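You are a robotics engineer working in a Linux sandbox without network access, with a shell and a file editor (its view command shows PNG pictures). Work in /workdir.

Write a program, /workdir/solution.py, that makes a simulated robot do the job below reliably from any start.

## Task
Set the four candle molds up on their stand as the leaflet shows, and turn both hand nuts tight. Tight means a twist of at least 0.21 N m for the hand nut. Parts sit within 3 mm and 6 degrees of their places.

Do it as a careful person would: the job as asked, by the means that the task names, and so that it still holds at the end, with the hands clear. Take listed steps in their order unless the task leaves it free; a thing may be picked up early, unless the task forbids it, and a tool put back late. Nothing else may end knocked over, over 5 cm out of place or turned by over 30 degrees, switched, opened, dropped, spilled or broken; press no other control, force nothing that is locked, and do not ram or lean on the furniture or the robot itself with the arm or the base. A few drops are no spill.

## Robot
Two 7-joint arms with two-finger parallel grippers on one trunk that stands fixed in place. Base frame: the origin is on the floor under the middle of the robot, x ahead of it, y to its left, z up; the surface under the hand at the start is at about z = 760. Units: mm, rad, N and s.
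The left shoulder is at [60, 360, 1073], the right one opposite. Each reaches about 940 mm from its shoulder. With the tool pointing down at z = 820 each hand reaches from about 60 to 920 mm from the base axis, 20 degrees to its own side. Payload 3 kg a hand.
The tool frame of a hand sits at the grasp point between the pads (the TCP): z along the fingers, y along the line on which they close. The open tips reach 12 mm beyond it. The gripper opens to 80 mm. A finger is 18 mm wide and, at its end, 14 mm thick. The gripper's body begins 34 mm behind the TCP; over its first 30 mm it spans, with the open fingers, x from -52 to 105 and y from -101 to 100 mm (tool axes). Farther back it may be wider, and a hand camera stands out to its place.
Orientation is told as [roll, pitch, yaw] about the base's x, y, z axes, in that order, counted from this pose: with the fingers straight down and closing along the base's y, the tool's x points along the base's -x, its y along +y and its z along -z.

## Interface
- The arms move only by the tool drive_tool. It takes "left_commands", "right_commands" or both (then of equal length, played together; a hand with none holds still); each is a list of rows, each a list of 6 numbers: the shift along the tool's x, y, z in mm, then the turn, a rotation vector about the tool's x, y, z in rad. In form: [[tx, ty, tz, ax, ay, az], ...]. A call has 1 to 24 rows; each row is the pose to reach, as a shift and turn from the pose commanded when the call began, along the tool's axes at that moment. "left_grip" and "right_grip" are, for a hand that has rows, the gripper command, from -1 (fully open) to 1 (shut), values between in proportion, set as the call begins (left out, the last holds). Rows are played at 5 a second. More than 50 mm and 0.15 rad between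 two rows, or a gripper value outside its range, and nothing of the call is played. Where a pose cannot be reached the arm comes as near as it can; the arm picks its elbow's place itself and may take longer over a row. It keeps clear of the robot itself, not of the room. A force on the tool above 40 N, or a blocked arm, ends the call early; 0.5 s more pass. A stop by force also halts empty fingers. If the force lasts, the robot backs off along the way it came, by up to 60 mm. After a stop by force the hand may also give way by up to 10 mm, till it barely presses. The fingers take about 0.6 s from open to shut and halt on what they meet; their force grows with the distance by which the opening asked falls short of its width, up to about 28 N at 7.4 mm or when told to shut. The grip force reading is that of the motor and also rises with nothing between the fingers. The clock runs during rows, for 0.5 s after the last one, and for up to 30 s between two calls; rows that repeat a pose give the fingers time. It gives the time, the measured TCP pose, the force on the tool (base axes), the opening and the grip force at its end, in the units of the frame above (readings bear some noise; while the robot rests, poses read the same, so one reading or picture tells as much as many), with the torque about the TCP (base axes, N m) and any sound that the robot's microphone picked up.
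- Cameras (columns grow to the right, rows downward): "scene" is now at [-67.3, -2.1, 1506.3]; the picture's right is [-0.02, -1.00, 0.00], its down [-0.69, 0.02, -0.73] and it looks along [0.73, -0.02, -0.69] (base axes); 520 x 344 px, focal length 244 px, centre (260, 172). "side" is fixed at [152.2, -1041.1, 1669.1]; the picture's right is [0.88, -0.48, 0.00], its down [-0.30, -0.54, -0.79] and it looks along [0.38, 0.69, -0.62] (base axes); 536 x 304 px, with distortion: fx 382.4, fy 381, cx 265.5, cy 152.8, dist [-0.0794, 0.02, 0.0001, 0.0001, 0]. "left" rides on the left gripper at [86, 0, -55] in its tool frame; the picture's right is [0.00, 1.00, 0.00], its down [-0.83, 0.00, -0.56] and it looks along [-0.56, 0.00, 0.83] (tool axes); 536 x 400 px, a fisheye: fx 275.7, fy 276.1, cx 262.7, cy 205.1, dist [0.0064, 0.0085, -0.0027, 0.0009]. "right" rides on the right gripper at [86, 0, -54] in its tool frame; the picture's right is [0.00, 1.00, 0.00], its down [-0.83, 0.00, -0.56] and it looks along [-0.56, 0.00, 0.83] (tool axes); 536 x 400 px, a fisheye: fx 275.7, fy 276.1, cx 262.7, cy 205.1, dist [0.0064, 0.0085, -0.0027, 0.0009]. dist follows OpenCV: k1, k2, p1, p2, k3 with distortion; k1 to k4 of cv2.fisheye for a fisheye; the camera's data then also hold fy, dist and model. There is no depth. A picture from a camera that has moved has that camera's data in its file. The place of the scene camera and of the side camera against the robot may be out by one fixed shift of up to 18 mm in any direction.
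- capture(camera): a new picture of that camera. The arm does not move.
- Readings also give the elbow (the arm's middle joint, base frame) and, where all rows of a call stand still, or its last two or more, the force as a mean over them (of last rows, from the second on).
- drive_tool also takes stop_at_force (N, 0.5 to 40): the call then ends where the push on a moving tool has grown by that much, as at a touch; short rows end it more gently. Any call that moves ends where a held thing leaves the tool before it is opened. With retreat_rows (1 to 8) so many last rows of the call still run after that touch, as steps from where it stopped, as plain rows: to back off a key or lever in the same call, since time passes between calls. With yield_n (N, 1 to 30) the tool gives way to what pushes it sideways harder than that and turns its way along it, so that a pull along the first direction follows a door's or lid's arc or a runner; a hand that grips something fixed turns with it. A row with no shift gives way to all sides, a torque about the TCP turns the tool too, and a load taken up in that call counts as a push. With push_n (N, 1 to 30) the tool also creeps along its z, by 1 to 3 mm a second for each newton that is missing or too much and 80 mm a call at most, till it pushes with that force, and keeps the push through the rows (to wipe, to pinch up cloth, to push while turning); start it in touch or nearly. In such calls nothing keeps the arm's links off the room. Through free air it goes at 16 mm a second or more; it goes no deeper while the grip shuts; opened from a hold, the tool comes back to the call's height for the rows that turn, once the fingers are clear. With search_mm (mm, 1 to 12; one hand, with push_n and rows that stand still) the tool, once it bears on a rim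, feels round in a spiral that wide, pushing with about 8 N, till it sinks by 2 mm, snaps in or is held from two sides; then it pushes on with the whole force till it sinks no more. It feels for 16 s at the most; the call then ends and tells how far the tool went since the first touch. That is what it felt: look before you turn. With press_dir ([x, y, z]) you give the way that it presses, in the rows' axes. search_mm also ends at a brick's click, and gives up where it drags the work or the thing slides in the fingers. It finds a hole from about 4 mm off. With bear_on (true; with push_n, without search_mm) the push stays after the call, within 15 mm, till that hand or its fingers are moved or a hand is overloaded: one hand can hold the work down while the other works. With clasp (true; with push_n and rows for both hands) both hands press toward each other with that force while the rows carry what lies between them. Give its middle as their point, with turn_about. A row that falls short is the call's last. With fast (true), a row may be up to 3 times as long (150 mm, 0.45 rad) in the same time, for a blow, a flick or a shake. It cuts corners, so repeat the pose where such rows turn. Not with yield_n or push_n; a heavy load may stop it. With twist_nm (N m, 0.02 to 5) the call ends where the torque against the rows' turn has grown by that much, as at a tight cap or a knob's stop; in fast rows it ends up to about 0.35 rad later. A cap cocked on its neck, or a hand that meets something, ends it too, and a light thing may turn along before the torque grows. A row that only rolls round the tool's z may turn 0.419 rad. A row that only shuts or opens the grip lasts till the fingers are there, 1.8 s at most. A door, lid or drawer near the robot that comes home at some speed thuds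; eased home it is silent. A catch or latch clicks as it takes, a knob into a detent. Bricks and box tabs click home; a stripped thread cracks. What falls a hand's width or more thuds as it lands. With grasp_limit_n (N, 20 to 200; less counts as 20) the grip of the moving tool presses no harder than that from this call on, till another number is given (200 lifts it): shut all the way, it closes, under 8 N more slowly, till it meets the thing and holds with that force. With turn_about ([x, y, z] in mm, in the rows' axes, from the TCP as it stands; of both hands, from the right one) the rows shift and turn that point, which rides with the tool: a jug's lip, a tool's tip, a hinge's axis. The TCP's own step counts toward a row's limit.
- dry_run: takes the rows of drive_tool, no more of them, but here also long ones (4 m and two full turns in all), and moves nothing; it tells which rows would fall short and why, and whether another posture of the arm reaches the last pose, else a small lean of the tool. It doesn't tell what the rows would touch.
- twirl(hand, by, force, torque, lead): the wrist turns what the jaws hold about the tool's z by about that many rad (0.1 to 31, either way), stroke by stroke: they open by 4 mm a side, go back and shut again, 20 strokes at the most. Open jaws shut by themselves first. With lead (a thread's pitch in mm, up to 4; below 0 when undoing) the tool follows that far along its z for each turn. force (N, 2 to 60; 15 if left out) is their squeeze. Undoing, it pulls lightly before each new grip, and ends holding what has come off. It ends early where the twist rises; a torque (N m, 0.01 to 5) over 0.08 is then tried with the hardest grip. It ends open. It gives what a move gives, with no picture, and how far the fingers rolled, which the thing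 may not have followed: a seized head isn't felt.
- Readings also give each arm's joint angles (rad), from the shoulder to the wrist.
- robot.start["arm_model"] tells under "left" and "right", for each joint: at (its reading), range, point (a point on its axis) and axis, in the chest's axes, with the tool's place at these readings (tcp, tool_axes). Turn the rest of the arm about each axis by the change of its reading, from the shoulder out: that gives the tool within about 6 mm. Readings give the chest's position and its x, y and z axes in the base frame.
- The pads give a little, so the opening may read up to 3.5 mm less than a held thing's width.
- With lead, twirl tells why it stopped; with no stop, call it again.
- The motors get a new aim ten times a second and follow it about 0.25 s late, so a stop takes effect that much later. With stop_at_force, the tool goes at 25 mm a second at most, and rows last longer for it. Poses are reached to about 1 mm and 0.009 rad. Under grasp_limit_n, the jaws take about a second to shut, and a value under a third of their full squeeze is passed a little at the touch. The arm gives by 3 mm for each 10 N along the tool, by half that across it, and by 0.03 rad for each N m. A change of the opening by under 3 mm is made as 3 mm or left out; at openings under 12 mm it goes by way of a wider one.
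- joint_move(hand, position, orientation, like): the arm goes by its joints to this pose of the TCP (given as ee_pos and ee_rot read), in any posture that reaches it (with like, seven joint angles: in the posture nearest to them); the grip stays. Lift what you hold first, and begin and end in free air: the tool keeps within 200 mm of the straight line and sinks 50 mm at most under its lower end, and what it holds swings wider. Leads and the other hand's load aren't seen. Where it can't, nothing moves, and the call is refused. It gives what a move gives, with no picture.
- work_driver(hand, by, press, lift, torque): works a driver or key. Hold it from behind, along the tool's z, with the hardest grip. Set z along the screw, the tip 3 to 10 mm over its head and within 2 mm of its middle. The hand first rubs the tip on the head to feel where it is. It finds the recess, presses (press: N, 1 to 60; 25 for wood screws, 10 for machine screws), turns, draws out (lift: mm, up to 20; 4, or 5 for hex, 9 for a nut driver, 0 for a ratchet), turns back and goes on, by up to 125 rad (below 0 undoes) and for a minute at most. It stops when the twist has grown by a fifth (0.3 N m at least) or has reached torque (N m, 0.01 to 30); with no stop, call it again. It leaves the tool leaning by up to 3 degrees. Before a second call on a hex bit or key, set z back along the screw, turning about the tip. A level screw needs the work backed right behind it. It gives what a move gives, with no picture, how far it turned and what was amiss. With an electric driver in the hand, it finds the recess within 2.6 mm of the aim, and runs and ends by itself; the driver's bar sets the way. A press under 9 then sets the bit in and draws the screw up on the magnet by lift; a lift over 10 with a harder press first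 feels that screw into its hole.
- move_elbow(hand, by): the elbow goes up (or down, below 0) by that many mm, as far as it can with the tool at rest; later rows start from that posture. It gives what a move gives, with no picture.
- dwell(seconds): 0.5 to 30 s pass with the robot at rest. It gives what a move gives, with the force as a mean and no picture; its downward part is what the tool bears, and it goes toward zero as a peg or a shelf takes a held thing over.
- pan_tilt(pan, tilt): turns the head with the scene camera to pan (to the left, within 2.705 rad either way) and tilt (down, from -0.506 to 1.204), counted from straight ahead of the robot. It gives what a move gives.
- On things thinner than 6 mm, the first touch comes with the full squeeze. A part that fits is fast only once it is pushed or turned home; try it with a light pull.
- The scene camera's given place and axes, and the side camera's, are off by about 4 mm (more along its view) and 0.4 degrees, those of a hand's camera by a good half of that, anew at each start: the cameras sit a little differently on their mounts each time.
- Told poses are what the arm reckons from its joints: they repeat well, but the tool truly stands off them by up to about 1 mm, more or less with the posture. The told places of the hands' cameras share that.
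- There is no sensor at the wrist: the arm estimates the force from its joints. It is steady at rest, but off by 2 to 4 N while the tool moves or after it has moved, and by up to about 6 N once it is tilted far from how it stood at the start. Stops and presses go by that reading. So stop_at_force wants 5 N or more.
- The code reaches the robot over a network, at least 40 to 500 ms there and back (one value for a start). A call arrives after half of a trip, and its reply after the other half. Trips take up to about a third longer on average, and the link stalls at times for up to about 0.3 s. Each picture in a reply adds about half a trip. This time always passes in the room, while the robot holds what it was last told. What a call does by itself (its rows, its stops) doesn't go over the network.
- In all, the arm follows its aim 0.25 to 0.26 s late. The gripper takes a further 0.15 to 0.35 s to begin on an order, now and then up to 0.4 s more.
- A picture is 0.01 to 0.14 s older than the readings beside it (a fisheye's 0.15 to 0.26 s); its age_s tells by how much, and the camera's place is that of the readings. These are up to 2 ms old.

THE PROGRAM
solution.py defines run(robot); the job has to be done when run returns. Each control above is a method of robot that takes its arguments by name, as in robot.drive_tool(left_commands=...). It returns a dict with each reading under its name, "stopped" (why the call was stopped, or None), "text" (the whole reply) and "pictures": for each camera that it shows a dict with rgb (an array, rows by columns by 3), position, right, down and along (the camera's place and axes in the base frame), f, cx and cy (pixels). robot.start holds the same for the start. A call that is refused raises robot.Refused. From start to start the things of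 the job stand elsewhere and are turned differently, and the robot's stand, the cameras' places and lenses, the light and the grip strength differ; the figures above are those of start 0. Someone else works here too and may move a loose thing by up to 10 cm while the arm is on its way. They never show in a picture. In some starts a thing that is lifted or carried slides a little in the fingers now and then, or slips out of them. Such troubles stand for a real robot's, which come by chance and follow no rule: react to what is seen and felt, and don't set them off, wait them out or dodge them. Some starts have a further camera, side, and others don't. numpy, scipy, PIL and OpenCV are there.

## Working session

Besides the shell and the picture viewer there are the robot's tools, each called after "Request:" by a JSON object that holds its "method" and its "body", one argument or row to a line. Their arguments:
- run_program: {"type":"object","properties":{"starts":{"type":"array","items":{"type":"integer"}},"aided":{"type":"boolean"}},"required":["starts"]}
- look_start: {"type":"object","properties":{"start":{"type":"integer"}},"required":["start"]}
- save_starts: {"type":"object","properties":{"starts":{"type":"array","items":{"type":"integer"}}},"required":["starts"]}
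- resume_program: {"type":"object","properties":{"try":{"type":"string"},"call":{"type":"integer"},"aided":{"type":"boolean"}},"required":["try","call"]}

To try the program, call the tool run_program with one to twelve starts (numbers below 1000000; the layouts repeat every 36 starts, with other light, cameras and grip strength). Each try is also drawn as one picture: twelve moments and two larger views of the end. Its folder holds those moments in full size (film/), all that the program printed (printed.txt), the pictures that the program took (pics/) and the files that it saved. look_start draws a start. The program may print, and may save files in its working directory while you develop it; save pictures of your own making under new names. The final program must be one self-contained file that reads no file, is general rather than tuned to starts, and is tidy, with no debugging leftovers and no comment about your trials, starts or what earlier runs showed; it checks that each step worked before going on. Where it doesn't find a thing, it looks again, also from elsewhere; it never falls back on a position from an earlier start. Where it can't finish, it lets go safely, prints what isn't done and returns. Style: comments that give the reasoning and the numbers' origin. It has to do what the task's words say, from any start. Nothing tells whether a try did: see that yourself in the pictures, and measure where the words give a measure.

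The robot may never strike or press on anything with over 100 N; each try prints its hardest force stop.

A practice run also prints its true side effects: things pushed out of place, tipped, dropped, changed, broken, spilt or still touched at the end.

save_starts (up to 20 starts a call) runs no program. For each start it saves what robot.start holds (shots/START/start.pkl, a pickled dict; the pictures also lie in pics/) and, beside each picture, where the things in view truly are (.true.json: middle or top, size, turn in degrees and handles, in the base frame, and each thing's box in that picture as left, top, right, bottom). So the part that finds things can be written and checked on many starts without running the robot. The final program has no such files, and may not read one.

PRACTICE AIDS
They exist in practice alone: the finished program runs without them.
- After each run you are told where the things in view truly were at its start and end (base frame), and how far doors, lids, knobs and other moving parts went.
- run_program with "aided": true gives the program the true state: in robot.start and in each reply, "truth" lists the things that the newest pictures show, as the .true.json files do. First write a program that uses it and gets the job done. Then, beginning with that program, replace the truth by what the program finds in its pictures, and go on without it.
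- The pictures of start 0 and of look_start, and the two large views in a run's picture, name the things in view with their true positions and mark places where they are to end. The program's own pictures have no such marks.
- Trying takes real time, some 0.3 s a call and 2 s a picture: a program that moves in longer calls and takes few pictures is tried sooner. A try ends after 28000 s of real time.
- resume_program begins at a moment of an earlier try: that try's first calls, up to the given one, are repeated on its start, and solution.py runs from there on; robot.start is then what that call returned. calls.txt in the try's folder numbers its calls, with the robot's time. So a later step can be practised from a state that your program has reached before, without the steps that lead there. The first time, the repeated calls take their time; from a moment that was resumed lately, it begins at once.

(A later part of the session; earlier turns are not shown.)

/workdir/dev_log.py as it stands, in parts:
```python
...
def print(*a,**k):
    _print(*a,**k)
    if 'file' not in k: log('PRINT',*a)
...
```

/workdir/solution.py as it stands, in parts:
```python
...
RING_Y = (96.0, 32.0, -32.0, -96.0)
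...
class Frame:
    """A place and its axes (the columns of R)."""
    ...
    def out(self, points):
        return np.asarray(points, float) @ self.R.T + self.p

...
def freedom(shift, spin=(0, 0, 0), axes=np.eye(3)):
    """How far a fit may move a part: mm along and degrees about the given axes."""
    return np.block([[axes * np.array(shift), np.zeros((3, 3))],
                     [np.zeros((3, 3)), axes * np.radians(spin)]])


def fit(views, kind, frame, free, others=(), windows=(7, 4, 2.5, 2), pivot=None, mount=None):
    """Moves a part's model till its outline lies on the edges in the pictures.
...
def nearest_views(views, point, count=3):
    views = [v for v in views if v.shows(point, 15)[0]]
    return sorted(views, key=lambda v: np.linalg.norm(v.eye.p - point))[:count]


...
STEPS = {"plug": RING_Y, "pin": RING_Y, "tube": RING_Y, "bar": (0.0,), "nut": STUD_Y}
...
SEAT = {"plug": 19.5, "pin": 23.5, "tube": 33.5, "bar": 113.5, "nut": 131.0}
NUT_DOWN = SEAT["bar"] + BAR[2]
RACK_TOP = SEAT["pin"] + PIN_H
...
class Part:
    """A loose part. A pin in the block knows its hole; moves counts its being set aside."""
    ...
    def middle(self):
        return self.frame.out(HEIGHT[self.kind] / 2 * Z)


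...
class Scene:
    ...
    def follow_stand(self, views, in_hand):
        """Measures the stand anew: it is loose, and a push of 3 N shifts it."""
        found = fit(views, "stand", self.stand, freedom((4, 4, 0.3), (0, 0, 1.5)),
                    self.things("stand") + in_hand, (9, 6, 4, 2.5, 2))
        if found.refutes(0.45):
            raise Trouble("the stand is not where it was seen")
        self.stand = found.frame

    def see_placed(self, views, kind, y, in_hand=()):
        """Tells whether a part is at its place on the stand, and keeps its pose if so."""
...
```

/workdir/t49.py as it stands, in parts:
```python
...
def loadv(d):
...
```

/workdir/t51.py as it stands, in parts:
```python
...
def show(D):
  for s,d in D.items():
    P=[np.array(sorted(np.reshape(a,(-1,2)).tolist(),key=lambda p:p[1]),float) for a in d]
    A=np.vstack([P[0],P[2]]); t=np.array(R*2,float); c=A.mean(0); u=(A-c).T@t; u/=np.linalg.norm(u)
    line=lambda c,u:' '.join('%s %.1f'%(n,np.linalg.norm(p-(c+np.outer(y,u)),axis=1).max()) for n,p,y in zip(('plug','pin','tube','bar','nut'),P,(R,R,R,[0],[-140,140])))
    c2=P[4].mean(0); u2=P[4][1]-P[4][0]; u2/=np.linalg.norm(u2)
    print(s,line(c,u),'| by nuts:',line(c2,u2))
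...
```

Request:
{"method": "run_program", "body": {
  "starts": [395,397,398,400,403,404,407,409,410,412,415,421]
}}

```text
start 395: the program ran to its end; ended at 1385 s after 601 calls; force stops 0; side effects: none; picture: runs/046_start395/film.png
truly, at the start (base frame, mm): mold plug middle [738.0, 6.0, 784.0], turned -78.0 degrees; wick pin middle [860.0, -423.0, 837.0], turned -90.0 degrees; mold tube middle [745.0, 195.0, 778.0], turned 179.0 degrees; mold plug middle [780.0, 76.0, 784.0], turned -165.0 degrees; wick pin middle [858.0, -478.0, 837.0], turned -90.0 degrees; mold tube middle [874.0, 28.0, 812.0], turned 45.0 degrees; mold plug middle [578.0, -57.0, 784.0], turned -153.0 degrees; wick pin middle [812.0, -423.0, 837.0], turned -90.0 degrees; mold tube middle [869.0, 86.0, 812.0], turned -7.0 degrees; mold plug middle [567.0, 73.0, 781.0], turned -128.0 degrees; wick pin middle [811.0, -478.0, 837.0], turned -90.0 degrees; mold tube middle [811.0, 137.0, 812.0], turned 176.0 degrees; clamp bar middle [670.0, -210.0, 789.0], turned -90.0 degrees; hand nut middle [637.0, -449.0, 780.0], turned 39.0 degrees; hand nut middle [661.0, -552.0, 780.0], turned -151.0 degrees; blue project board middle [740.0, -210.0, 780.0], turned -90.0 degrees
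truly, at the end (base frame, mm): mold plug middle [800.0, -242.0, 804.0], turned 172.0 degrees; wick pin middle [802.0, -115.0, 857.0], turned -115.0 degrees; mold tube middle [800.0, -115.0, 846.0], turned 36.0 degrees; mold plug middle [802.0, -307.0, 804.0], turned 124.0 degrees; wick pin middle [802.0, -308.0, 857.0], turned -159.0 degrees; mold tube middle [802.0, -307.0, 846.0], turned -87.0 degrees; mold plug middle [801.0, -179.0, 804.0], turned -174.0 degrees; wick pin middle [801.0, -176.0, 857.0], turned -72.0 degrees; mold tube middle [802.0, -179.0, 846.0], turned 52.0 degrees; mold plug middle [800.0, -115.0, 804.0], turned 95.0 degrees; wick pin middle [800.0, -244.0, 857.0], turned -70.0 degrees; mold tube middle [801.0, -242.0, 846.0], turned 156.0 degrees; clamp bar middle [800.0, -209.0, 891.0], turned -90.0 degrees; hand nut middle [800.0, -350.0, 904.0], turned 60.0 degrees; hand nut middle [800.0, -70.0, 904.0], turned -87.0 degrees; teal t-shirt middle [691.0, 439.0, 791.0], its own corners (two of the hem, then the upper outer ends) [[659.0, 428.0, 769.0], [685.0, 421.0, 761.0], [749.0, 353.0, 761.0], [664.0, 539.0, 762.0]], the middle of its top edge [735.0, 456.0, 762.0], 21% lying open
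truly, parts that move: top right desk drawer slides from 0 (shut) to 297 (open) mm: 0 at the start, 0 to 0 on the way, 0 at the end
Done.

start 397: the program ran to its end; ended at 1621 s after 611 calls; force stops 0; side effects: mold plug2 on the floor; picture: runs/046_start397/film.png
truly, at the start (base frame, mm): mold plug middle [720.0, 55.0, 784.0], turned -90.0 degrees; wick pin middle [860.0, -373.0, 837.0], turned -90.0 degrees; mold tube middle [872.0, 183.0, 812.0], turned 129.0 degrees; mold plug middle [720.0, 130.0, 784.0], turned -90.0 degrees; wick pin middle [858.0, -428.0, 837.0], turned -90.0 degrees; mold tube middle [788.0, 45.0, 812.0], turned -11.0 degrees; mold plug middle [578.0, -40.0, 784.0], turned -146.0 degrees; wick pin middle [812.0, -373.0, 837.0], turned -90.0 degrees; mold tube middle [806.0, 119.0, 812.0], turned -64.0 degrees; mold plug middle [601.0, 63.0, 784.0], turned 160.0 degrees; wick pin middle [811.0, -428.0, 837.0], turned -90.0 degrees; mold tube middle [763.0, 197.0, 812.0], turned 36.0 degrees; clamp bar middle [670.0, -160.0, 789.0], turned -90.0 degrees; hand nut middle [649.0, -369.0, 780.0], turned -82.0 degrees; hand nut middle [712.0, -503.0, 780.0], turned -41.0 degrees; teal t-shirt middle [691.0, 489.0, 791.0], its own corners (two of the hem, then the upper outer ends) [[659.0, 478.0, 769.0], [685.0, 471.0, 761.0], [749.0, 403.0, 761.0], [664.0, 589.0, 762.0]], the middle of its top edge [735.0, 506.0, 762.0], 21% lying open
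truly, at the end (base frame, mm): mold plug middle [801.0, -128.0, 805.0], turned -130.0 degrees; wick pin middle [862.0, -373.0, 837.0], turned -90.0 degrees; mold tube middle [872.0, 183.0, 812.0], turned 129.0 degrees; mold plug middle [800.0, -255.0, 804.0], turned -144.0 degrees; wick pin middle [858.0, -428.0, 837.0], turned -90.0 degrees; mold tube middle [788.0, 45.0, 812.0], turned -11.0 degrees; mold plug middle [600.0, 129.0, 18.0], turned 1.0 degrees; wick pin middle [812.0, -373.0, 837.0], turned -90.0 degrees; mold tube middle [806.0, 119.0, 812.0], turned -64.0 degrees; mold plug middle [801.0, -192.0, 805.0], turned 136.0 degrees; wick pin middle [812.0, -428.0, 837.0], turned -90.0 degrees; mold tube middle [763.0, 197.0, 812.0], turned 36.0 degrees; clamp bar middle [670.0, -160.0, 789.0], turned -90.0 degrees; hand nut middle [649.0, -369.0, 780.0], turned -82.0 degrees; hand nut middle [712.0, -503.0, 780.0], turned -41.0 degrees; teal t-shirt middle [691.0, 489.0, 791.0], its own corners (two of the hem, then the upper outer ends) [[659.0, 478.0, 769.0], [685.0, 471.0, 761.0], [749.0, 403.0, 761.0], [664.0, 589.0, 762.0]], the middle of its top edge [735.0, 506.0, 762.0], 21% lying open
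Looking again: the plug is not in the fingers (opening 0.0)
Looking again: no plug was found that a hand can take to the stand
Looking again: no plug was found that a hand can take to the stand
Looking again: no plug was found that a hand can take to the stand
Looking again: no plug was found that a hand can take to the stand
Looking again: no plug was found that a hand can take to the stand
Looking again: no plug was found that a hand can take to the stand
Looking again: no plug was found that a hand can take to the stand
Looking again: no plug was found that a hand can take to the stand
Looking again: no plug was found that a hand can take to the stand
Not done: 1 plug(s) not in place, 4 pin(s) not in place, 4 tube(s) not in place, 1 bar(s) not in place, 2 nut(s) not in place, the nuts not tight, 4 pin(s) not seen within 3 mm

start 398: the program ran to its end; ended at 1358 s after 562 calls; force stops 0; side effects: none; picture: runs/046_start398/film.png
truly, at the start (base frame, mm): mold plug middle [720.0, 55.0, 784.0], turned -90.0 degrees; wick pin middle [860.0, -373.0, 837.0], turned -90.0 degrees; mold tube middle [740.0, 133.0, 812.0], turned -30.0 degrees; mold plug middle [869.0, 194.0, 784.0], turned -104.0 degrees; wick pin middle [858.0, -428.0, 837.0], turned -90.0 degrees; mold tube middle [865.0, 130.0, 812.0], turned -90.0 degrees; mold plug middle [687.0, 200.0, 784.0], turned 166.0 degrees; wick pin middle [812.0, -373.0, 837.0], turned -90.0 degrees; mold tube middle [814.0, 54.0, 812.0], turned 36.0 degrees; mold plug middle [581.0, -43.0, 784.0], turned 59.0 degrees; wick pin middle [811.0, -428.0, 837.0], turned -90.0 degrees; mold tube middle [801.0, 182.0, 812.0], turned -115.0 degrees; clamp bar middle [670.0, -160.0, 789.0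], turned -90.0 degrees; hand nut middle [665.0, -376.0, 780.0], turned 28.0 degrees; hand nut middle [692.0, -508.0, 780.0], turned -20.0 degrees; teal t-shirt middle [691.0, 489.0, 791.0], its own corners (two of the hem, then the upper outer ends) [[659.0, 478.0, 769.0], [685.0, 471.0, 761.0], [749.0, 403.0, 761.0], [664.0, 589.0, 762.0]], the middle of its top edge [735.0, 506.0, 762.0], 21% lying open
truly, at the end (base frame, mm): mold plug middle [800.0, -127.0, 804.0], turned -168.0 degrees; wick pin middle [800.0, -66.0, 857.0], turned -93.0 degrees; mold tube middle [800.0, -127.0, 846.0], turned -21.0 degrees; mold plug middle [800.0, -64.0, 804.0], turned -15.0 degrees; wick pin middle [801.0, -129.0, 857.0], turned -102.0 degrees; mold tube middle [800.0, -64.0, 846.0], turned -12.0 degrees; mold plug middle [799.0, -256.0, 804.0], turned 79.0 degrees; wick pin middle [800.0, -194.0, 857.0], turned -66.0 degrees; mold tube middle [799.0, -192.0, 846.0], turned 32.0 degrees; mold plug middle [800.0, -192.0, 804.0], turned 43.0 degrees; wick pin middle [801.0, -256.0, 857.0], turned -66.0 degrees; mold tube middle [799.0, -256.0, 846.0], turned 57.0 degrees; clamp bar middle [800.0, -161.0, 891.0], turned -90.0 degrees; hand nut middle [798.0, -300.0, 904.0], turned 14.0 degrees; hand nut middle [800.0, -20.0, 904.0], turned 141.0 degrees; teal t-shirt middle [691.0, 489.0, 791.0], its own corners (two of the hem, then the upper outer ends) [[659.0, 478.0, 769.0], [685.0, 471.0, 761.0], [749.0, 403.0, 761.0], [664.0, 589.0, 762.0]], the middle of its top edge [735.0, 506.0, 762.0], 21% lying open
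Looking again: the right arm did not get to its goal: stopped in row 4 (right hand): the held thing left the tool; the commanded pose is now the measured one
Done.

start 400: the program ran to its end; ended at 1574 s after 603 calls; force stops 0; side effects: none; picture: runs/046_start400/film.png
truly, at the start (base frame, mm): mold plug middle [750.0, 66.0, 784.0], turned -117.0 degrees; wick pin middle [860.0, -373.0, 837.0], turned -90.0 degrees; mold tube middle [817.0, 61.0, 812.0], turned 120.0 degrees; mold plug middle [785.0, 197.0, 784.0], turned -96.0 degrees; wick pin middle [858.0, -428.0, 837.0], turned -90.0 degrees; mold tube middle [859.0, 199.0, 812.0], turned -35.0 degrees; mold plug middle [565.0, -83.0, 780.0], turned 167.0 degrees; wick pin middle [812.0, -373.0, 837.0], turned -90.0 degrees; mold tube middle [707.0, 194.0, 812.0], turned -145.0 degrees; mold plug middle [628.0, 170.0, 784.0], turned 78.0 degrees; wick pin middle [811.0, -428.0, 837.0], turned -90.0 degrees; mold tube middle [877.0, 40.0, 812.0], turned 0.0 degrees; clamp bar middle [670.0, -160.0, 789.0], turned -90.0 degrees; hand nut middle [631.0, -391.0, 780.0], turned -35.0 degrees; hand nut middle [712.0, -502.0, 780.0], turned 47.0 degrees; teal t-shirt middle [691.0, 489.0, 791.0], its own corners (two of the hem, then the upper outer ends) [[659.0, 478.0, 769.0], [685.0, 471.0, 761.0], [749.0, 403.0, 761.0], [664.0, 589.0, 762.0]], the middle of its top edge [735.0, 506.0, 762.0], 21% lying open
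truly, at the end (base frame, mm): mold plug middle [800.0, -192.0, 804.0], turned 143.0 degrees; wick pin middle [799.0, -63.0, 857.0], turned -87.0 degrees; mold tube middle [801.0, -191.0, 846.0], turned 151.0 degrees; mold plug middle [801.0, -63.0, 804.0], turned -152.0 degrees; wick pin middle [802.0, -129.0, 857.0], turned -99.0 degrees; mold tube middle [801.0, -255.0, 846.0], turned 109.0 degrees; mold plug middle [801.0, -127.0, 804.0], turned 46.0 degrees; wick pin middle [801.0, -189.0, 857.0], turned -72.0 degrees; mold tube middle [800.0, -127.0, 846.0], turned 116.0 degrees; mold plug middle [800.0, -255.0, 804.0], turned -93.0 degrees; wick pin middle [798.0, -255.0, 857.0], turned -60.0 degrees; mold tube middle [801.0, -63.0, 846.0], turned 138.0 degrees; clamp bar middle [800.0, -158.0, 891.0], turned -90.0 degrees; hand nut middle [800.0, -19.0, 904.0], turned 142.0 degrees; hand nut middle [800.0, -299.0, 904.0], turned 46.0 degrees; teal t-shirt middle [691.0, 489.0, 791.0], its own corners (two of the hem, then the upper outer ends) [[659.0, 478.0, 769.0], [685.0, 471.0, 761.0], [749.0, 403.0, 761.0], [664.0, 589.0, 762.0]], the middle of its top edge [735.0, 506.0, 762.0], 21% lying open
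Looking again: the left arm did not get to its goal: stopped in row 6 (left hand): the held thing left the tool; the commanded pose is now the measured one
Done.

start 403: the program ran to its end; ended at 1278 s after 513 calls; force stops 0; side effects: none; picture: runs/046_start403/film.png
truly, at the start (base frame, mm): mold plug middle [748.0, 58.0, 784.0], turned 93.0 degrees; wick pin middle [860.0, -373.0, 837.0], turned -90.0 degrees; mold tube middle [834.0, 65.0, 812.0], turned -19.0 degrees; mold plug middle [720.0, 130.0, 784.0], turned -90.0 degrees; wick pin middle [858.0, -428.0, 837.0], turned -90.0 degrees; mold tube middle [797.0, 126.0, 812.0], turned -71.0 degrees; mold plug middle [625.0, 164.0, 784.0], turned -4.0 degrees; wick pin middle [812.0, -373.0, 837.0], turned -90.0 degrees; mold tube middle [837.0, 192.0, 812.0], turned 95.0 degrees; mold plug middle [582.0, -63.0, 784.0], turned -131.0 degrees; wick pin middle [811.0, -428.0, 837.0], turned -90.0 degrees; mold tube middle [748.0, 191.0, 812.0], turned -33.0 degrees; clamp bar middle [670.0, -160.0, 789.0], turned -90.0 degrees; hand nut middle [643.0, -376.0, 780.0], turned -142.0 degrees; hand nut middle [712.0, -485.0, 780.0], turned -54.0 degrees; teal t-shirt middle [691.0, 489.0, 791.0], its own corners (two of the hem, then the upper outer ends) [[659.0, 478.0, 769.0], [685.0, 471.0, 761.0], [749.0, 403.0, 761.0], [664.0, 589.0, 762.0]], the middle of its top edge [735.0, 506.0, 762.0], 21% lying open
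truly, at the end (base frame, mm): mold plug middle [799.0, -62.0, 804.0], turned 123.0 degrees; wick pin middle [798.0, -64.0, 857.0], turned -93.0 degrees; mold tube middle [798.0, -254.0, 846.0], turned -119.0 degrees; mold plug middle [798.0, -126.0, 804.0], turned 180.0 degrees; wick pin middle [799.0, -128.0, 857.0], turned -101.0 degrees; mold tube middle [799.0, -126.0, 846.0], turned -101.0 degrees; mold plug middle [798.0, -255.0, 804.0], turned -164.0 degrees; wick pin middle [797.0, -189.0, 857.0], turned -73.0 degrees; mold tube middle [799.0, -62.0, 846.0], turned -166.0 degrees; mold plug middle [798.0, -191.0, 804.0], turned -140.0 degrees; wick pin middle [796.0, -255.0, 857.0], turned -62.0 degrees; mold tube middle [798.0, -191.0, 846.0], turned -52.0 degrees; clamp bar middle [797.0, -159.0, 891.0], turned -90.0 degrees; hand nut middle [797.0, -299.0, 904.0], turned 79.0 degrees; hand nut middle [798.0, -19.0, 905.0], turned -170.0 degrees; teal t-shirt middle [691.0, 489.0, 791.0], its own corners (two of the hem, then the upper outer ends) [[659.0, 478.0, 769.0], [685.0, 471.0, 761.0], [749.0, 403.0, 761.0], [664.0, 589.0, 762.0]], the middle of its top edge [735.0, 506.0, 762.0], 21% lying open
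Done.

start 404: the program ran to its end; ended at 1497 s after 561 calls; force stops 0; side effects: none; picture: runs/046_start404/film.png
truly, at the start (base frame, mm): mold plug middle [720.0, 55.0, 784.0], turned -90.0 degrees; wick pin middle [860.0, -373.0, 837.0], turned -90.0 degrees; mold tube middle [799.0, 49.0, 812.0], turned 167.0 degrees; mold plug middle [720.0, 130.0, 784.0], turned -90.0 degrees; wick pin middle [858.0, -428.0, 837.0], turned -90.0 degrees; mold tube middle [821.0, 185.0, 812.0], turned 2.0 degrees; mold plug middle [592.0, 98.0, 784.0], turned -13.0 degrees; wick pin middle [812.0, -373.0, 837.0], turned -90.0 degrees; mold tube middle [691.0, 185.0, 812.0], turned 102.0 degrees; mold plug middle [889.0, 193.0, 784.0], turned -177.0 degrees; wick pin middle [811.0, -428.0, 837.0], turned -90.0 degrees; mold tube middle [795.0, 130.0, 812.0], turned -90.0 degrees; clamp bar middle [670.0, -160.0, 789.0], turned -90.0 degrees; hand nut middle [651.0, -375.0, 780.0], turned 150.0 degrees; hand nut middle [682.0, -495.0, 780.0], turned -83.0 degrees; teal t-shirt middle [691.0, 489.0, 791.0], its own corners (two of the hem, then the upper outer ends) [[659.0, 478.0, 769.0], [685.0, 471.0, 761.0], [749.0, 403.0, 761.0], [664.0, 589.0, 762.0]], the middle of its top edge [735.0, 506.0, 762.0], 21% lying open
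truly, at the end (base frame, mm): mold plug middle [801.0, -127.0, 804.0], turned -78.0 degrees; wick pin middle [799.0, -62.0, 857.0], turned -89.0 degrees; mold tube middle [801.0, -63.0, 846.0], turned -130.0 degrees; mold plug middle [799.0, -255.0, 804.0], turned -171.0 degrees; wick pin middle [798.0, -127.0, 857.0], turned -84.0 degrees; mold tube middle [800.0, -127.0, 846.0], turned 90.0 degrees; mold plug middle [800.0, -190.0, 804.0], turned -44.0 degrees; wick pin middle [801.0, -192.0, 857.0], turned -104.0 degrees; mold tube middle [800.0, -190.0, 846.0], turned 80.0 degrees; mold plug middle [801.0, -63.0, 804.0], turned -99.0 degrees; wick pin middle [800.0, -254.0, 857.0], turned -49.0 degrees; mold tube middle [800.0, -255.0, 846.0], turned 60.0 degrees; clamp bar middle [800.0, -158.0, 891.0], turned -91.0 degrees; hand nut middle [799.0, -299.0, 904.0], turned 154.0 degrees; hand nut middle [801.0, -19.0, 904.0], turned 91.0 degrees; teal t-shirt middle [691.0, 489.0, 791.0], its own corners (two of the hem, then the upper outer ends) [[659.0, 478.0, 769.0], [685.0, 471.0, 761.0], [749.0, 403.0, 761.0], [664.0, 589.0, 762.0]], the middle of its top edge [735.0, 506.0, 762.0], 21% lying open
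Looking again: a plug is not where it was seen
Done.

start 407: the program ran to its end; ended at 1453 s after 532 calls; force stops 0; side effects: none; picture: runs/046_start407/film.png
truly, at the start (base frame, mm): mold plug middle [720.0, 105.0, 784.0], turned -90.0 degrees; wick pin middle [860.0, -323.0, 837.0], turned -90.0 degrees; mold tube middle [869.0, 250.0, 812.0], turned 113.0 degrees; mold plug middle [720.0, 169.0, 784.0], turned 105.0 degrees; wick pin middle [858.0, -378.0, 837.0], turned -90.0 degrees; mold tube middle [777.0, 122.0, 812.0], turned -86.0 degrees; mold plug middle [576.0, 120.0, 784.0], turned -154.0 degrees; wick pin middle [812.0, -323.0, 837.0], turned -90.0 degrees; mold tube middle [728.0, 243.0, 812.0], turned 6.0 degrees; mold plug middle [607.0, -32.0, 784.0], turned -77.0 degrees; wick pin middle [811.0, -378.0, 837.0], turned -90.0 degrees; mold tube middle [832.0, 163.0, 812.0], turned 11.0 degrees; clamp bar middle [670.0, -110.0, 789.0], turned -90.0 degrees; hand nut middle [665.0, -342.0, 780.0], turned -90.0 degrees; hand nut middle [698.0, -417.0, 780.0], turned 71.0 degrees
truly, at the end (base frame, mm): mold plug middle [800.0, -78.0, 804.0], turned -159.0 degrees; wick pin middle [801.0, -15.0, 857.0], turned -49.0 degrees; mold tube middle [800.0, -207.0, 846.0], turned 3.0 degrees; mold plug middle [799.0, -16.0, 804.0], turned 120.0 degrees; wick pin middle [801.0, -81.0, 857.0], turned -59.0 degrees; mold tube middle [801.0, -79.0, 846.0], turned -96.0 degrees; mold plug middle [800.0, -143.0, 805.0], turned 176.0 degrees; wick pin middle [798.0, -206.0, 857.0], turned -70.0 degrees; mold tube middle [800.0, -17.0, 846.0], turned -155.0 degrees; mold plug middle [800.0, -207.0, 804.0], turned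 -9.0 degrees; wick pin middle [799.0, -144.0, 857.0], turned -59.0 degrees; mold tube middle [801.0, -143.0, 846.0], turned 5.0 degrees; clamp bar middle [798.0, -111.0, 891.0], turned -90.0 degrees; hand nut middle [800.0, 29.0, 905.0], turned -57.0 degrees; hand nut middle [799.0, -251.0, 905.0], turned 134.0 degrees; teal t-shirt middle [691.0, 539.0, 791.0], its own corners (two of the hem, then the upper outer ends) [[659.0, 528.0, 769.0], [685.0, 521.0, 761.0], [749.0, 453.0, 761.0], [664.0, 639.0, 762.0]], the middle of its top edge [735.0, 556.0, 762.0], 21% lying open
Done.

start 409: the program ran to its end; ended at 1489 s after 526 calls; force stops 0; side effects: none; picture: runs/046_start409/film.png
truly, at the start (base frame, mm): mold plug middle [726.0, 36.0, 784.0], turned 12.0 degrees; wick pin middle [860.0, -373.0, 837.0], turned -90.0 degrees; mold tube middle [865.0, 55.0, 812.0], turned -90.0 degrees; mold plug middle [751.0, 199.0, 784.0], turned -39.0 degrees; wick pin middle [858.0, -428.0, 837.0], turned -90.0 degrees; mold tube middle [814.0, 119.0, 812.0], turned -25.0 degrees; mold plug middle [609.0, 124.0, 784.0], turned -79.0 degrees; wick pin middle [812.0, -373.0, 837.0], turned -90.0 degrees; mold tube middle [795.0, 55.0, 812.0], turned -90.0 degrees; mold plug middle [603.0, -61.0, 784.0], turned -59.0 degrees; wick pin middle [811.0, -428.0, 837.0], turned -90.0 degrees; mold tube middle [727.0, 126.0, 812.0], turned -127.0 degrees; clamp bar middle [670.0, -160.0, 789.0], turned -90.0 degrees; hand nut middle [626.0, -390.0, 780.0], turned 45.0 degrees; hand nut middle [699.0, -490.0, 780.0], turned -126.0 degrees; teal t-shirt middle [691.0, 489.0, 791.0], its own corners (two of the hem, then the upper outer ends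) [[659.0, 478.0, 769.0], [685.0, 471.0, 761.0], [749.0, 403.0, 761.0], [664.0, 589.0, 762.0]], the middle of its top edge [735.0, 506.0, 762.0], 21% lying open
truly, at the end (base frame, mm): mold plug middle [800.0, -256.0, 804.0], turned -75.0 degrees; wick pin middle [797.0, -64.0, 857.0], turned -88.0 degrees; mold tube middle [799.0, -65.0, 846.0], turned 10.0 degrees; mold plug middle [799.0, -65.0, 804.0], turned 80.0 degrees; wick pin middle [797.0, -128.0, 857.0], turned -100.0 degrees; mold tube middle [800.0, -192.0, 846.0], turned -35.0 degrees; mold plug middle [799.0, -191.0, 804.0], turned -69.0 degrees; wick pin middle [800.0, -194.0, 857.0], turned -72.0 degrees; mold tube middle [799.0, -127.0, 846.0], turned -80.0 degrees; mold plug middle [799.0, -128.0, 804.0], turned 14.0 degrees; wick pin middle [799.0, -258.0, 857.0], turned -57.0 degrees; mold tube middle [799.0, -256.0, 846.0], turned 174.0 degrees; clamp bar middle [799.0, -160.0, 891.0], turned -90.0 degrees; hand nut middle [799.0, -20.0, 904.0], turned -163.0 degrees; hand nut middle [799.0, -300.0, 904.0], turned -121.0 degrees; teal t-shirt middle [691.0, 489.0, 791.0], its own corners (two of the hem, then the upper outer ends) [[659.0, 478.0, 769.0], [685.0, 471.0, 761.0], [749.0, 403.0, 761.0], [664.0, 589.0, 762.0]], the middle of its top edge [735.0, 506.0, 762.0], 21% lying open
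Done.

start 410: the program ran to its end; ended at 1460 s after 515 calls; force stops 0; side effects: none; picture: runs/046_start410/film.png
truly, at the start (base frame, mm): mold plug middle [728.0, 126.0, 784.0], turned -113.0 degrees; wick pin middle [860.0, -373.0, 837.0], turned -90.0 degrees; mold tube middle [840.0, 57.0, 812.0], turned 78.0 degrees; mold plug middle [691.0, 198.0, 784.0], turned 177.0 degrees; wick pin middle [858.0, -428.0, 837.0], turned -90.0 degrees; mold tube middle [774.0, 199.0, 812.0], turned -7.0 degrees; mold plug middle [577.0, 45.0, 784.0], turned 45.0 degrees; wick pin middle [812.0, -373.0, 837.0], turned -90.0 degrees; mold tube middle [878.0, 122.0, 812.0], turned -179.0 degrees; mold plug middle [617.0, 150.0, 784.0], turned -146.0 degrees; wick pin middle [811.0, -428.0, 837.0], turned -90.0 degrees; mold tube middle [880.0, 193.0, 812.0], turned -94.0 degrees; clamp bar middle [670.0, -160.0, 789.0], turned -90.0 degrees; hand nut middle [584.0, -193.0, 780.0], turned -161.0 degrees; hand nut middle [683.0, -514.0, 780.0], turned -141.0 degrees; teal t-shirt middle [691.0, 489.0, 791.0], its own corners (two of the hem, then the upper outer ends) [[659.0, 478.0, 769.0], [685.0, 471.0, 761.0], [749.0, 403.0, 761.0], [664.0, 589.0, 762.0]], the middle of its top edge [735.0, 506.0, 762.0], 21% lying open
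truly, at the end (base frame, mm): mold plug middle [798.0, -127.0, 804.0], turned 167.0 degrees; wick pin middle [796.0, -65.0, 857.0], turned -87.0 degrees; mold tube middle [797.0, -192.0, 846.0], turned -22.0 degrees; mold plug middle [796.0, -62.0, 804.0], turned 167.0 degrees; wick pin middle [796.0, -129.0, 857.0], turned -97.0 degrees; mold tube middle [798.0, -127.0, 846.0], turned -5.0 degrees; mold plug middle [797.0, -191.0, 804.0], turned 25.0 degrees; wick pin middle [797.0, -189.0, 857.0], turned -65.0 degrees; mold tube middle [796.0, -63.0, 846.0], turned -78.0 degrees; mold plug middle [799.0, -255.0, 804.0], turned -74.0 degrees; wick pin middle [797.0, -256.0, 857.0], turned -62.0 degrees; mold tube middle [799.0, -255.0, 846.0], turned 88.0 degrees; clamp bar middle [798.0, -160.0, 891.0], turned -89.0 degrees; hand nut middle [795.0, -19.0, 904.0], turned -36.0 degrees; hand nut middle [799.0, -299.0, 904.0], turned -121.0 degrees; teal t-shirt middle [691.0, 489.0, 791.0], its own corners (two of the hem, then the upper outer ends) [[659.0, 478.0, 769.0], [685.0, 471.0, 761.0], [749.0, 403.0, 761.0], [664.0, 589.0, 762.0]], the middle of its top edge [735.0, 506.0, 762.0], 21% lying open
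Done.

start 412: the program ran to its end; ended at 1365 s after 568 calls; force stops 0; side effects: none; picture: runs/046_start412/film.png
truly, at the start (base frame, mm): mold plug middle [862.0, 197.0, 784.0], turned 167.0 degrees; wick pin middle [860.0, -373.0, 837.0], turned -90.0 degrees; mold tube middle [865.0, 55.0, 812.0], turned -90.0 degrees; mold plug middle [709.0, 172.0, 784.0], turned 93.0 degrees; wick pin middle [858.0, -428.0, 837.0], turned -90.0 degrees; mold tube middle [862.0, 110.0, 812.0], turned 106.0 degrees; mold plug middle [593.0, -66.0, 784.0], turned 40.0 degrees; wick pin middle [812.0, -373.0, 837.0], turned -90.0 degrees; mold tube middle [795.0, 82.0, 812.0], turned -91.0 degrees; mold plug middle [616.0, 110.0, 784.0], turned -22.0 degrees; wick pin middle [811.0, -428.0, 837.0], turned -90.0 degrees; mold tube middle [736.0, 88.0, 812.0], turned 167.0 degrees; clamp bar middle [670.0, -160.0, 789.0], turned -90.0 degrees; hand nut middle [734.0, -410.0, 780.0], turned -56.0 degrees; hand nut middle [658.0, -511.0, 780.0], turned -139.0 degrees; teal t-shirt middle [691.0, 489.0, 791.0], its own corners (two of the hem, then the upper outer ends) [[659.0, 478.0, 769.0], [685.0, 471.0, 761.0], [749.0, 403.0, 761.0], [664.0, 589.0, 762.0]], the middle of its top edge [735.0, 506.0, 762.0], 21% lying open
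truly, at the end (base frame, mm): mold plug middle [801.0, -64.0, 804.0], turned -104.0 degrees; mold tube middle [801.0, -64.0, 846.0], turned 28.0 degrees; mold plug middle [799.0, -257.0, 804.0], turned 30.0 degrees; wick pin middle [802.0, -129.0, 857.0], turned -104.0 degrees; mold tube middle [799.0, -257.0, 846.0], turned -15.0 degrees; mold plug middle [801.0, -127.0, 804.0], turned 89.0 degrees; wick pin middle [801.0, -190.0, 857.0], turned -71.0 degrees; mold tube middle [801.0, -192.0, 846.0], turned -81.0 degrees; mold plug middle [801.0, -192.0, 804.0], turned -82.0 degrees; wick pin middle [801.0, -257.0, 857.0], turned -59.0 degrees; mold tube middle [802.0, -127.0, 846.0], turned 135.0 degrees; clamp bar middle [799.0, -161.0, 891.0], turned -90.0 degrees; hand nut middle [801.0, -20.0, 904.0], turned 143.0 degrees; hand nut middle [799.0, -300.0, 904.0], turned -109.0 degrees; teal t-shirt middle [691.0, 489.0, 791.0], its own corners (two of the hem, then the upper outer ends) [[659.0, 478.0, 769.0], [685.0, 471.0, 761.0], [749.0, 403.0, 761.0], [664.0, 589.0, 762.0]], the middle of its top edge [735.0, 506.0, 762.0], 21% lying open
truly, parts that move: top right desk drawer slides from 0 (shut) to 297 (open) mm: 0 at the start, 0 to 0 on the way, 0 at the end
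Looking again: the right arm did not get to its goal: stopped in row 4 (right hand): the held thing left the tool; the commanded pose is now the measured one
Done.

start 415: the program ran to its end; ended at 1629 s after 650 calls; force stops 0; side effects: none; picture: runs/046_start415/film.png
truly, at the start (base frame, mm): mold plug middle [741.0, 202.0, 784.0], turned -146.0 degrees; wick pin middle [860.0, -373.0, 837.0], turned -90.0 degrees; mold tube middle [865.0, 55.0, 812.0], turned -90.0 degrees; mold plug middle [725.0, 111.0, 784.0], turned -113.0 degrees; wick pin middle [858.0, -428.0, 837.0], turned -90.0 degrees; mold tube middle [851.0, 199.0, 812.0], turned -138.0 degrees; mold plug middle [657.0, 125.0, 784.0], turned -103.0 degrees; wick pin middle [812.0, -373.0, 837.0], turned -90.0 degrees; mold tube middle [795.0, 55.0, 812.0], turned -90.0 degrees; mold plug middle [636.0, 215.0, 780.0], turned -32.0 degrees; wick pin middle [811.0, -428.0, 837.0], turned -90.0 degrees; mold tube middle [795.0, 130.0, 812.0], turned -90.0 degrees; clamp bar middle [670.0, -160.0, 789.0], turned -90.0 degrees; hand nut middle [738.0, -358.0, 780.0], turned 20.0 degrees; hand nut middle [657.0, -540.0, 775.0], turned 177.0 degrees; blue project board middle [740.0, -160.0, 780.0], turned -90.0 degrees
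truly, at the end (base frame, mm): mold plug middle [798.0, -256.0, 804.0], turned 155.0 degrees; wick pin middle [800.0, -65.0, 857.0], turned -93.0 degrees; mold tube middle [800.0, -63.0, 846.0], turned 9.0 degrees; mold plug middle [800.0, -127.0, 804.0], turned 179.0 degrees; wick pin middle [798.0, -128.0, 857.0], turned -103.0 degrees; mold tube middle [799.0, -192.0, 846.0], turned -92.0 degrees; mold plug middle [799.0, -192.0, 804.0], turned -165.0 degrees; wick pin middle [800.0, -190.0, 857.0], turned -69.0 degrees; mold tube middle [799.0, -256.0, 846.0], turned 9.0 degrees; mold plug middle [799.0, -63.0, 804.0], turned -99.0 degrees; wick pin middle [797.0, -255.0, 857.0], turned -57.0 degrees; mold tube middle [800.0, -127.0, 846.0], turned -108.0 degrees; clamp bar middle [799.0, -159.0, 891.0], turned -90.0 degrees; hand nut middle [798.0, -300.0, 904.0], turned 16.0 degrees; hand nut middle [799.0, -20.0, 904.0], turned 97.0 degrees; teal t-shirt middle [691.0, 489.0, 791.0], its own corners (two of the hem, then the upper outer ends) [[659.0, 478.0, 769.0], [685.0, 471.0, 761.0], [749.0, 403.0, 761.0], [664.0, 589.0, 762.0]], the middle of its top edge [735.0, 506.0, 762.0], 21% lying open
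truly, parts that move: top right desk drawer slides from 0 (shut) to 297 (open) mm: 0 at the start, 0 to 0 on the way, 0 at the end
Looking again: the plug is not in the fingers (opening 0.0)
Looking again: the right arm did not get to its goal: stopped in row 4 (right hand): the held thing left the tool; the commanded pose is now the measured one
Done.

start 421: the program ran to its end; ended at 1483 s after 537 calls; force stops 0; side effects: none; picture: runs/046_start421/film.png
truly, at the start (base frame, mm): mold plug middle [720.0, 155.0, 784.0], turned -90.0 degrees; wick pin middle [860.0, -273.0, 837.0], turned -90.0 degrees; mold tube middle [877.0, 218.0, 812.0], turned 79.0 degrees; mold plug middle [720.0, 230.0, 784.0], turned -90.0 degrees; wick pin middle [858.0, -328.0, 837.0], turned -90.0 degrees; mold tube middle [783.0, 194.0, 812.0], turned -24.0 degrees; mold plug middle [650.0, 193.0, 784.0], turned -105.0 degrees; wick pin middle [812.0, -273.0, 837.0], turned -90.0 degrees; mold tube middle [707.0, 303.0, 812.0], turned 67.0 degrees; mold plug middle [565.0, 230.0, 780.0], turned 172.0 degrees; wick pin middle [811.0, -328.0, 837.0], turned -90.0 degrees; mold tube middle [800.0, 266.0, 812.0], turned -175.0 degrees; clamp bar middle [670.0, -60.0, 789.0], turned -90.0 degrees; hand nut middle [733.0, -255.0, 780.0], turned -47.0 degrees; hand nut middle [703.0, -383.0, 780.0], turned 72.0 degrees; teal t-shirt middle [691.0, 589.0, 791.0], its own corners (two of the hem, then the upper outer ends) [[659.0, 578.0, 769.0], [685.0, 571.0, 761.0], [749.0, 503.0, 761.0], [664.0, 689.0, 762.0]], the middle of its top edge [735.0, 606.0, 762.0], 21% lying open
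truly, at the end (base frame, mm): mold plug middle [799.0, -91.0, 804.0], turned -151.0 degrees; wick pin middle [799.0, 36.0, 857.0], turned -45.0 degrees; mold tube middle [798.0, -154.0, 846.0], turned -63.0 degrees; mold plug middle [798.0, -155.0, 804.0], turned 178.0 degrees; wick pin middle [800.0, -27.0, 857.0], turned -60.0 degrees; mold tube middle [801.0, 35.0, 846.0], turned 157.0 degrees; mold plug middle [801.0, 35.0, 804.0], turned -123.0 degrees; wick pin middle [800.0, -155.0, 857.0], turned -68.0 degrees; mold tube middle [800.0, -30.0, 846.0], turned 47.0 degrees; mold plug middle [800.0, -29.0, 804.0], turned 2.0 degrees; wick pin middle [798.0, -93.0, 857.0], turned -109.0 degrees; mold tube middle [800.0, -92.0, 846.0], turned 124.0 degrees; clamp bar middle [798.0, -60.0, 891.0], turned -91.0 degrees; hand nut middle [801.0, 80.0, 905.0], turned 40.0 degrees; hand nut middle [797.0, -200.0, 904.0], turned -51.0 degrees; teal t-shirt middle [691.0, 589.0, 791.0], its own corners (two of the hem, then the upper outer ends) [[659.0, 578.0, 769.0], [685.0, 571.0, 761.0], [749.0, 503.0, 761.0], [664.0, 689.0, 762.0]], the middle of its top edge [735.0, 606.0, 762.0], 21% lying open
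Done.
```

```bash
cd /workdir && md5sum solution.py final_046.py && cat > t54.py <<'E'
from t51 import *
D={
395:([800,-242,802,-307,801,-179,800,-115],[802,-115,802,-308,801,-176,800,-244],[800,-115,802,-307,802,-179,801,-242],[800,-209],[800,-350,800,-70]),
398:([800,-127,800,-64,799,-256,800,-192],[800,-66,801,-129,800,-194,801,-256],[800,-127,800,-64,799,-192,799,-256],[800,-161],[798,-300,800,-20]),
400:([800,-192,801,-63,801,-127,800,-255],[799,-63,802,-129,801,-189,798,-255],[801,-191,801,-255,800,-127,801,-63],[800,-158],[800,-19,800,-299]),
403:([799,-62,798,-126,798,-255,798,-191],[798,-64,799,-128,797,-189,796,-255],[798,-254,799,-126,799,-62,798,-191],[797,-159],[797,-299,798,-19]),
404:([801,-127,799,-255,800,-190,801,-63],[799,-62,798,-127,801,-192,800,-254],[801,-63,800,-127,800,-190,800,-255],[800,-158],[799,-299,801,-19]),
407:([800,-78,799,-16,800,-143,800,-207],[801,-15,801,-81,798,-206,799,-144],[800,-207,801,-79,800,-17,801,-143],[798,-111],[800,29,799,-251]),
409:([800,-256,799,-65,799,-191,799,-128],[797,-64,797,-128,800,-194,799,-258],[799,-65,800,-192,799,-127,799,-256],[799,-160],[799,-20,799,-300]),
410:([798,-127,796,-62,797,-191,799,-255],[796,-65,796,-129,797,-189,797,-256],[797,-192,798,-127,796,-63,799,-255],[798,-160],[795,-19,799,-299]),
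415:([798,-256,800,-127,799,-192,799,-63],[800,-65,798,-128,800,-190,797,-255],[800,-63,799,-192,799,-256,800,-127],[799,-159],[798,-300,799,-20]),
421:([799,-91,798,-155,801,35,800,-29],[799,36,800,-27,800,-155,798,-93],[798,-154,801,35,800,-30,800,-92],[798,-60],[801,80,797,-200])}
show(D)
E
python3 t54.py; ls runs/046_start397/pics | grep png | head -60 | tr '\n' ' '; ls runs/046_start412/pics | grep png | tail -30 | tr '\n' ' '
```

```text
3c70d65953a8348c2bc7b0d7360751de  solution.py
3c70d65953a8348c2bc7b0d7360751de  final_046.py
395 plug 1.5 pin 2.8 tube 1.3 bar 2.0 nut 2.2 | by nuts: plug 2.2 pin 2.8 tube 2.2 bar 1.0 nut 0.0
398 plug 0.8 pin 2.3 tube 0.8 bar 1.3 nut 0.9 | by nuts: plug 1.3 pin 2.7 tube 1.3 bar 1.4 nut 0.0
400 plug 1.0 pin 2.4 tube 0.7 bar 1.3 nut 1.0 | by nuts: plug 1.0 pin 2.8 tube 1.0 bar 1.0 nut 0.0
403 plug 0.7 pin 2.0 tube 0.7 bar 1.5 nut 1.3 | by nuts: plug 1.5 pin 2.0 tube 1.7 bar 0.5 nut 0.0
404 plug 0.7 pin 2.5 tube 0.7 bar 0.8 nut 0.4 | by nuts: plug 1.0 pin 2.2 tube 1.0 bar 1.0 nut 0.0
407 plug 1.3 pin 2.7 tube 1.8 bar 2.1 nut 1.5 | by nuts: plug 1.3 pin 2.4 tube 2.0 bar 1.5 nut 0.0
409 plug 1.1 pin 2.1 tube 1.0 bar 0.2 nut 0.7 | by nuts: plug 1.0 pin 2.2 tube 1.0 bar 0.0 nut 0.0
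410 plug 1.1 pin 2.3 tube 1.3 bar 1.1 nut 0.8 | by nuts: plug 1.5 pin 2.1 tube 1.5 bar 1.4 nut 0.0
415 plug 1.0 pin 1.8 tube 0.7 bar 0.6 nut 1.2 | by nuts: plug 1.7 pin 2.6 tube 1.7 bar 1.1 nut 0.0
421 plug 1.1 pin 2.1 tube 2.1 bar 1.6 nut 0.7 | by nuts: plug 1.2 pin 2.6 tube 2.1 bar 1.0 nut 0.0
000_left.png 000_right.png 000_scene.png 000_side.png 007_right.png 010_right.png 013_right.png 016_right.png 018_right.png 021_right.png 023_right.png 029_left.png 031_left.png 034_left.png 036_left.png 042_right.png 044_right.png 047_right.png 052_right.png 054_right.png 059_right.png 060_right.png 064_right.png 066_right.png 069_right.png 077_right.png 081_right.png 084_right.png 086_right.png 088_right.png 091_right.png 093_right.png 098_left.png 100_left.png 103_left.png 105_left.png 109_left.png 112_left.png 115_left.png 120_left.png 122_left.png 126_left.png 132_right.png 134_right.png 138_right.png 143_right.png 145_right.png 149_right.png 154_right.png 156_right.png 158_right.png 162_right.png 165_right.png 169_right.png 170_right.png 173_right.png 175_right.png 178_right.png 182_right.png 184_right.png 533_right.png 545_right.png 549_right.png 558_right.png 561_right.png 563_right.png 565_right.png 567_right.png 569_right.png 571_right.png 573_right.png 575_right.png 577_right.png 580_right.png 582_right.png 584_right.png 589_right.png 595_right.png 601_right.png 603_right.png 605_right.png 607_right.png 609_right.png 611_right.png 613_right.png 615_right.png 617_right.png 620_right.png 622_right.png 624_right.png 
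```

View /workdir/runs/046_start412/film.png

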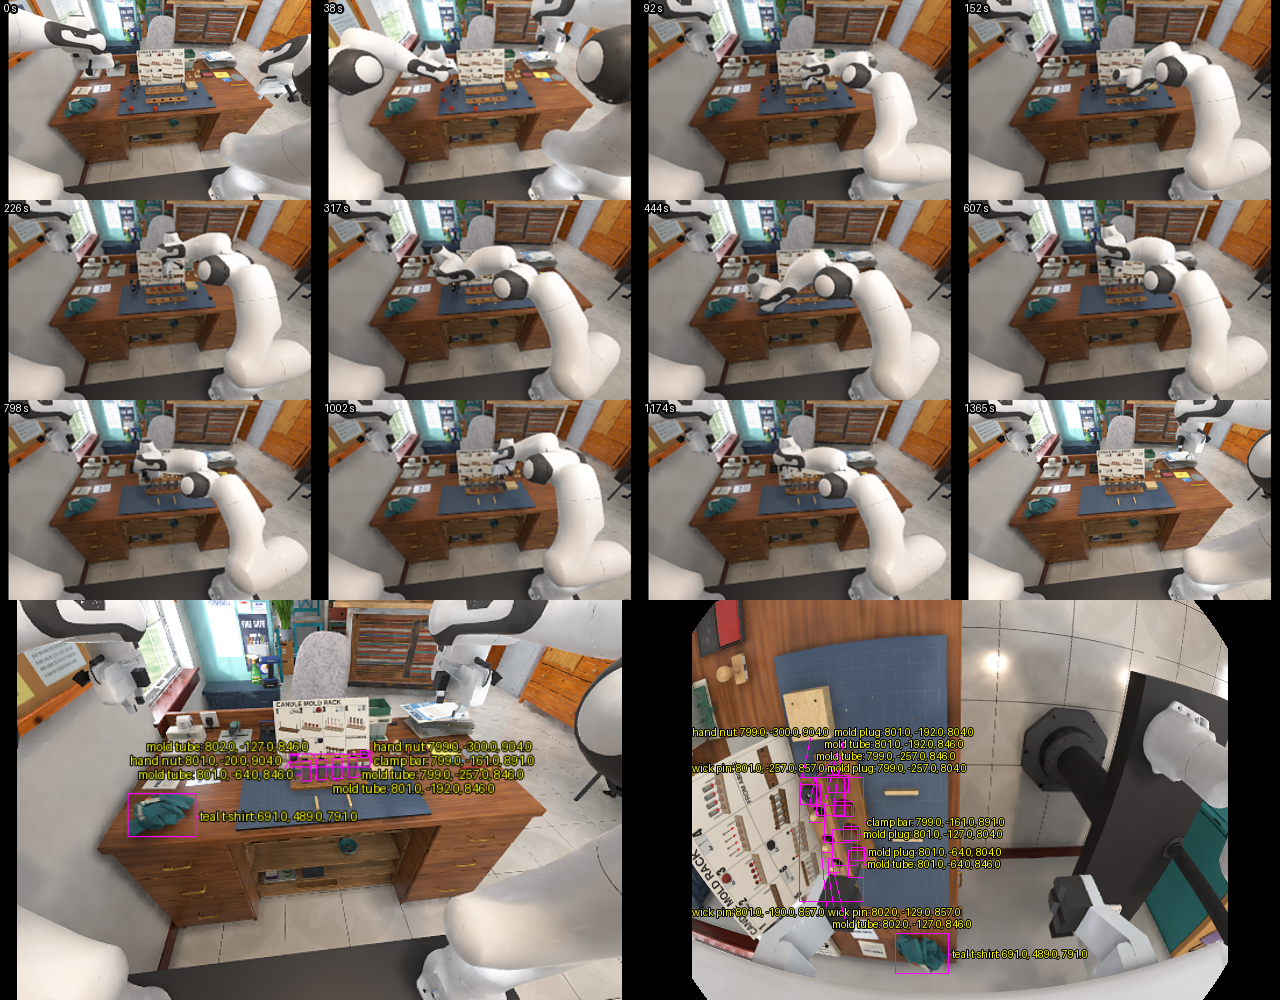

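```bash
cd /workdir && cat > t55.py <<'E'
from t49 import *
V=[v for v in loadv('runs/046_start412') if 'right' in v.name]
f=fit(V[:7],'stand',Frame((800,-160,772)),freedom((6,6,4),(0,0,2)),windows=(8,6,4,2.5,2,2),mount=Frame()); print(f.frame.p,f.score)
views=V[-12:]
for v in views: v.eye=v.told@f.mount
sc=Scene(); sc.stand=f.frame
for kind in STEPS:
    for y in STEPS[kind]: sc.placed[kind,y]=Frame((0,y,NUT_DOWN if kind=='nut' else SEAT[kind]))
sc.follow_stand(views,[])
for y in RING_Y:
    near=nearest_views(views,sc.stand.out((0,y,RACK_TOP)),8); sc.see_placed(near,'plug',y); ok=sc.see_placed(near,'pin',y)
    o=Part('pin',sc.placed['pin',y]).middle[:2]-(0,y); print(y,o.round(1),'%.2f'%np.linalg.norm(o),'tilt %.1f'%sc.placed['pin',y].tilt,ok)
from PIL import ImageDraw
fs=['046_start412/pics/603_right','046_start412/pics/611_right','046_start397/pics/069_right','046_start397/pics/077_right','046_start397/pics/100_left','046_start397/pics/105_left']
W=Image.new('RGB',(536*3,800))
for i,n in enumerate(fs):
    im=Image.open('runs/%s.png'%n).convert('RGB'); ImageDraw.Draw(im).text((180,5),n,fill='yellow'); W.paste(im,(i%3*536,i//3*400))
W.save('o.png')
E
python3 t55.py; sed -n 52,72p runs/046_start397/calls.txt | tr '\n' ';'; echo; grep -nE "start [0-9]|trial|earlier run|debug|open\(|truth" solution.py; python3 -m py_compile solution.py && echo ok
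```

```text
[ 799.14 -160.02  772.68] 0.9846843481509152
96.0 [2.5 0.5] 2.53 tilt 2.3 True
32.0 [ 0.9 -2. ] 2.18 tilt 2.5 True
-32.0 [0.5 2.3] 2.31 tilt 2.5 True
-96.0 [ 1.5 -0.9] 1.74 tilt 2.3 True
52 115.2 s capture;53 118.3 s drive_tool;54 118.6 s capture;55 120.5 s drive_tool;56 122.0 s drive_tool;57 124.7 s drive_tool;58 126.1 s drive_tool;59 128.0 s drive_tool;60 131.2 s drive_tool;61 131.4 s capture;62 134.4 s drive_tool;63 136.1 s drive_tool;64 136.3 s capture;65 140.2 s drive_tool;66 140.4 s capture;67 144.3 s drive_tool;68 144.5 s capture;69 147.2 s drive_tool;70 147.4 s capture;71 149.4 s drive_tool;72 149.7 s capture;
ok
```

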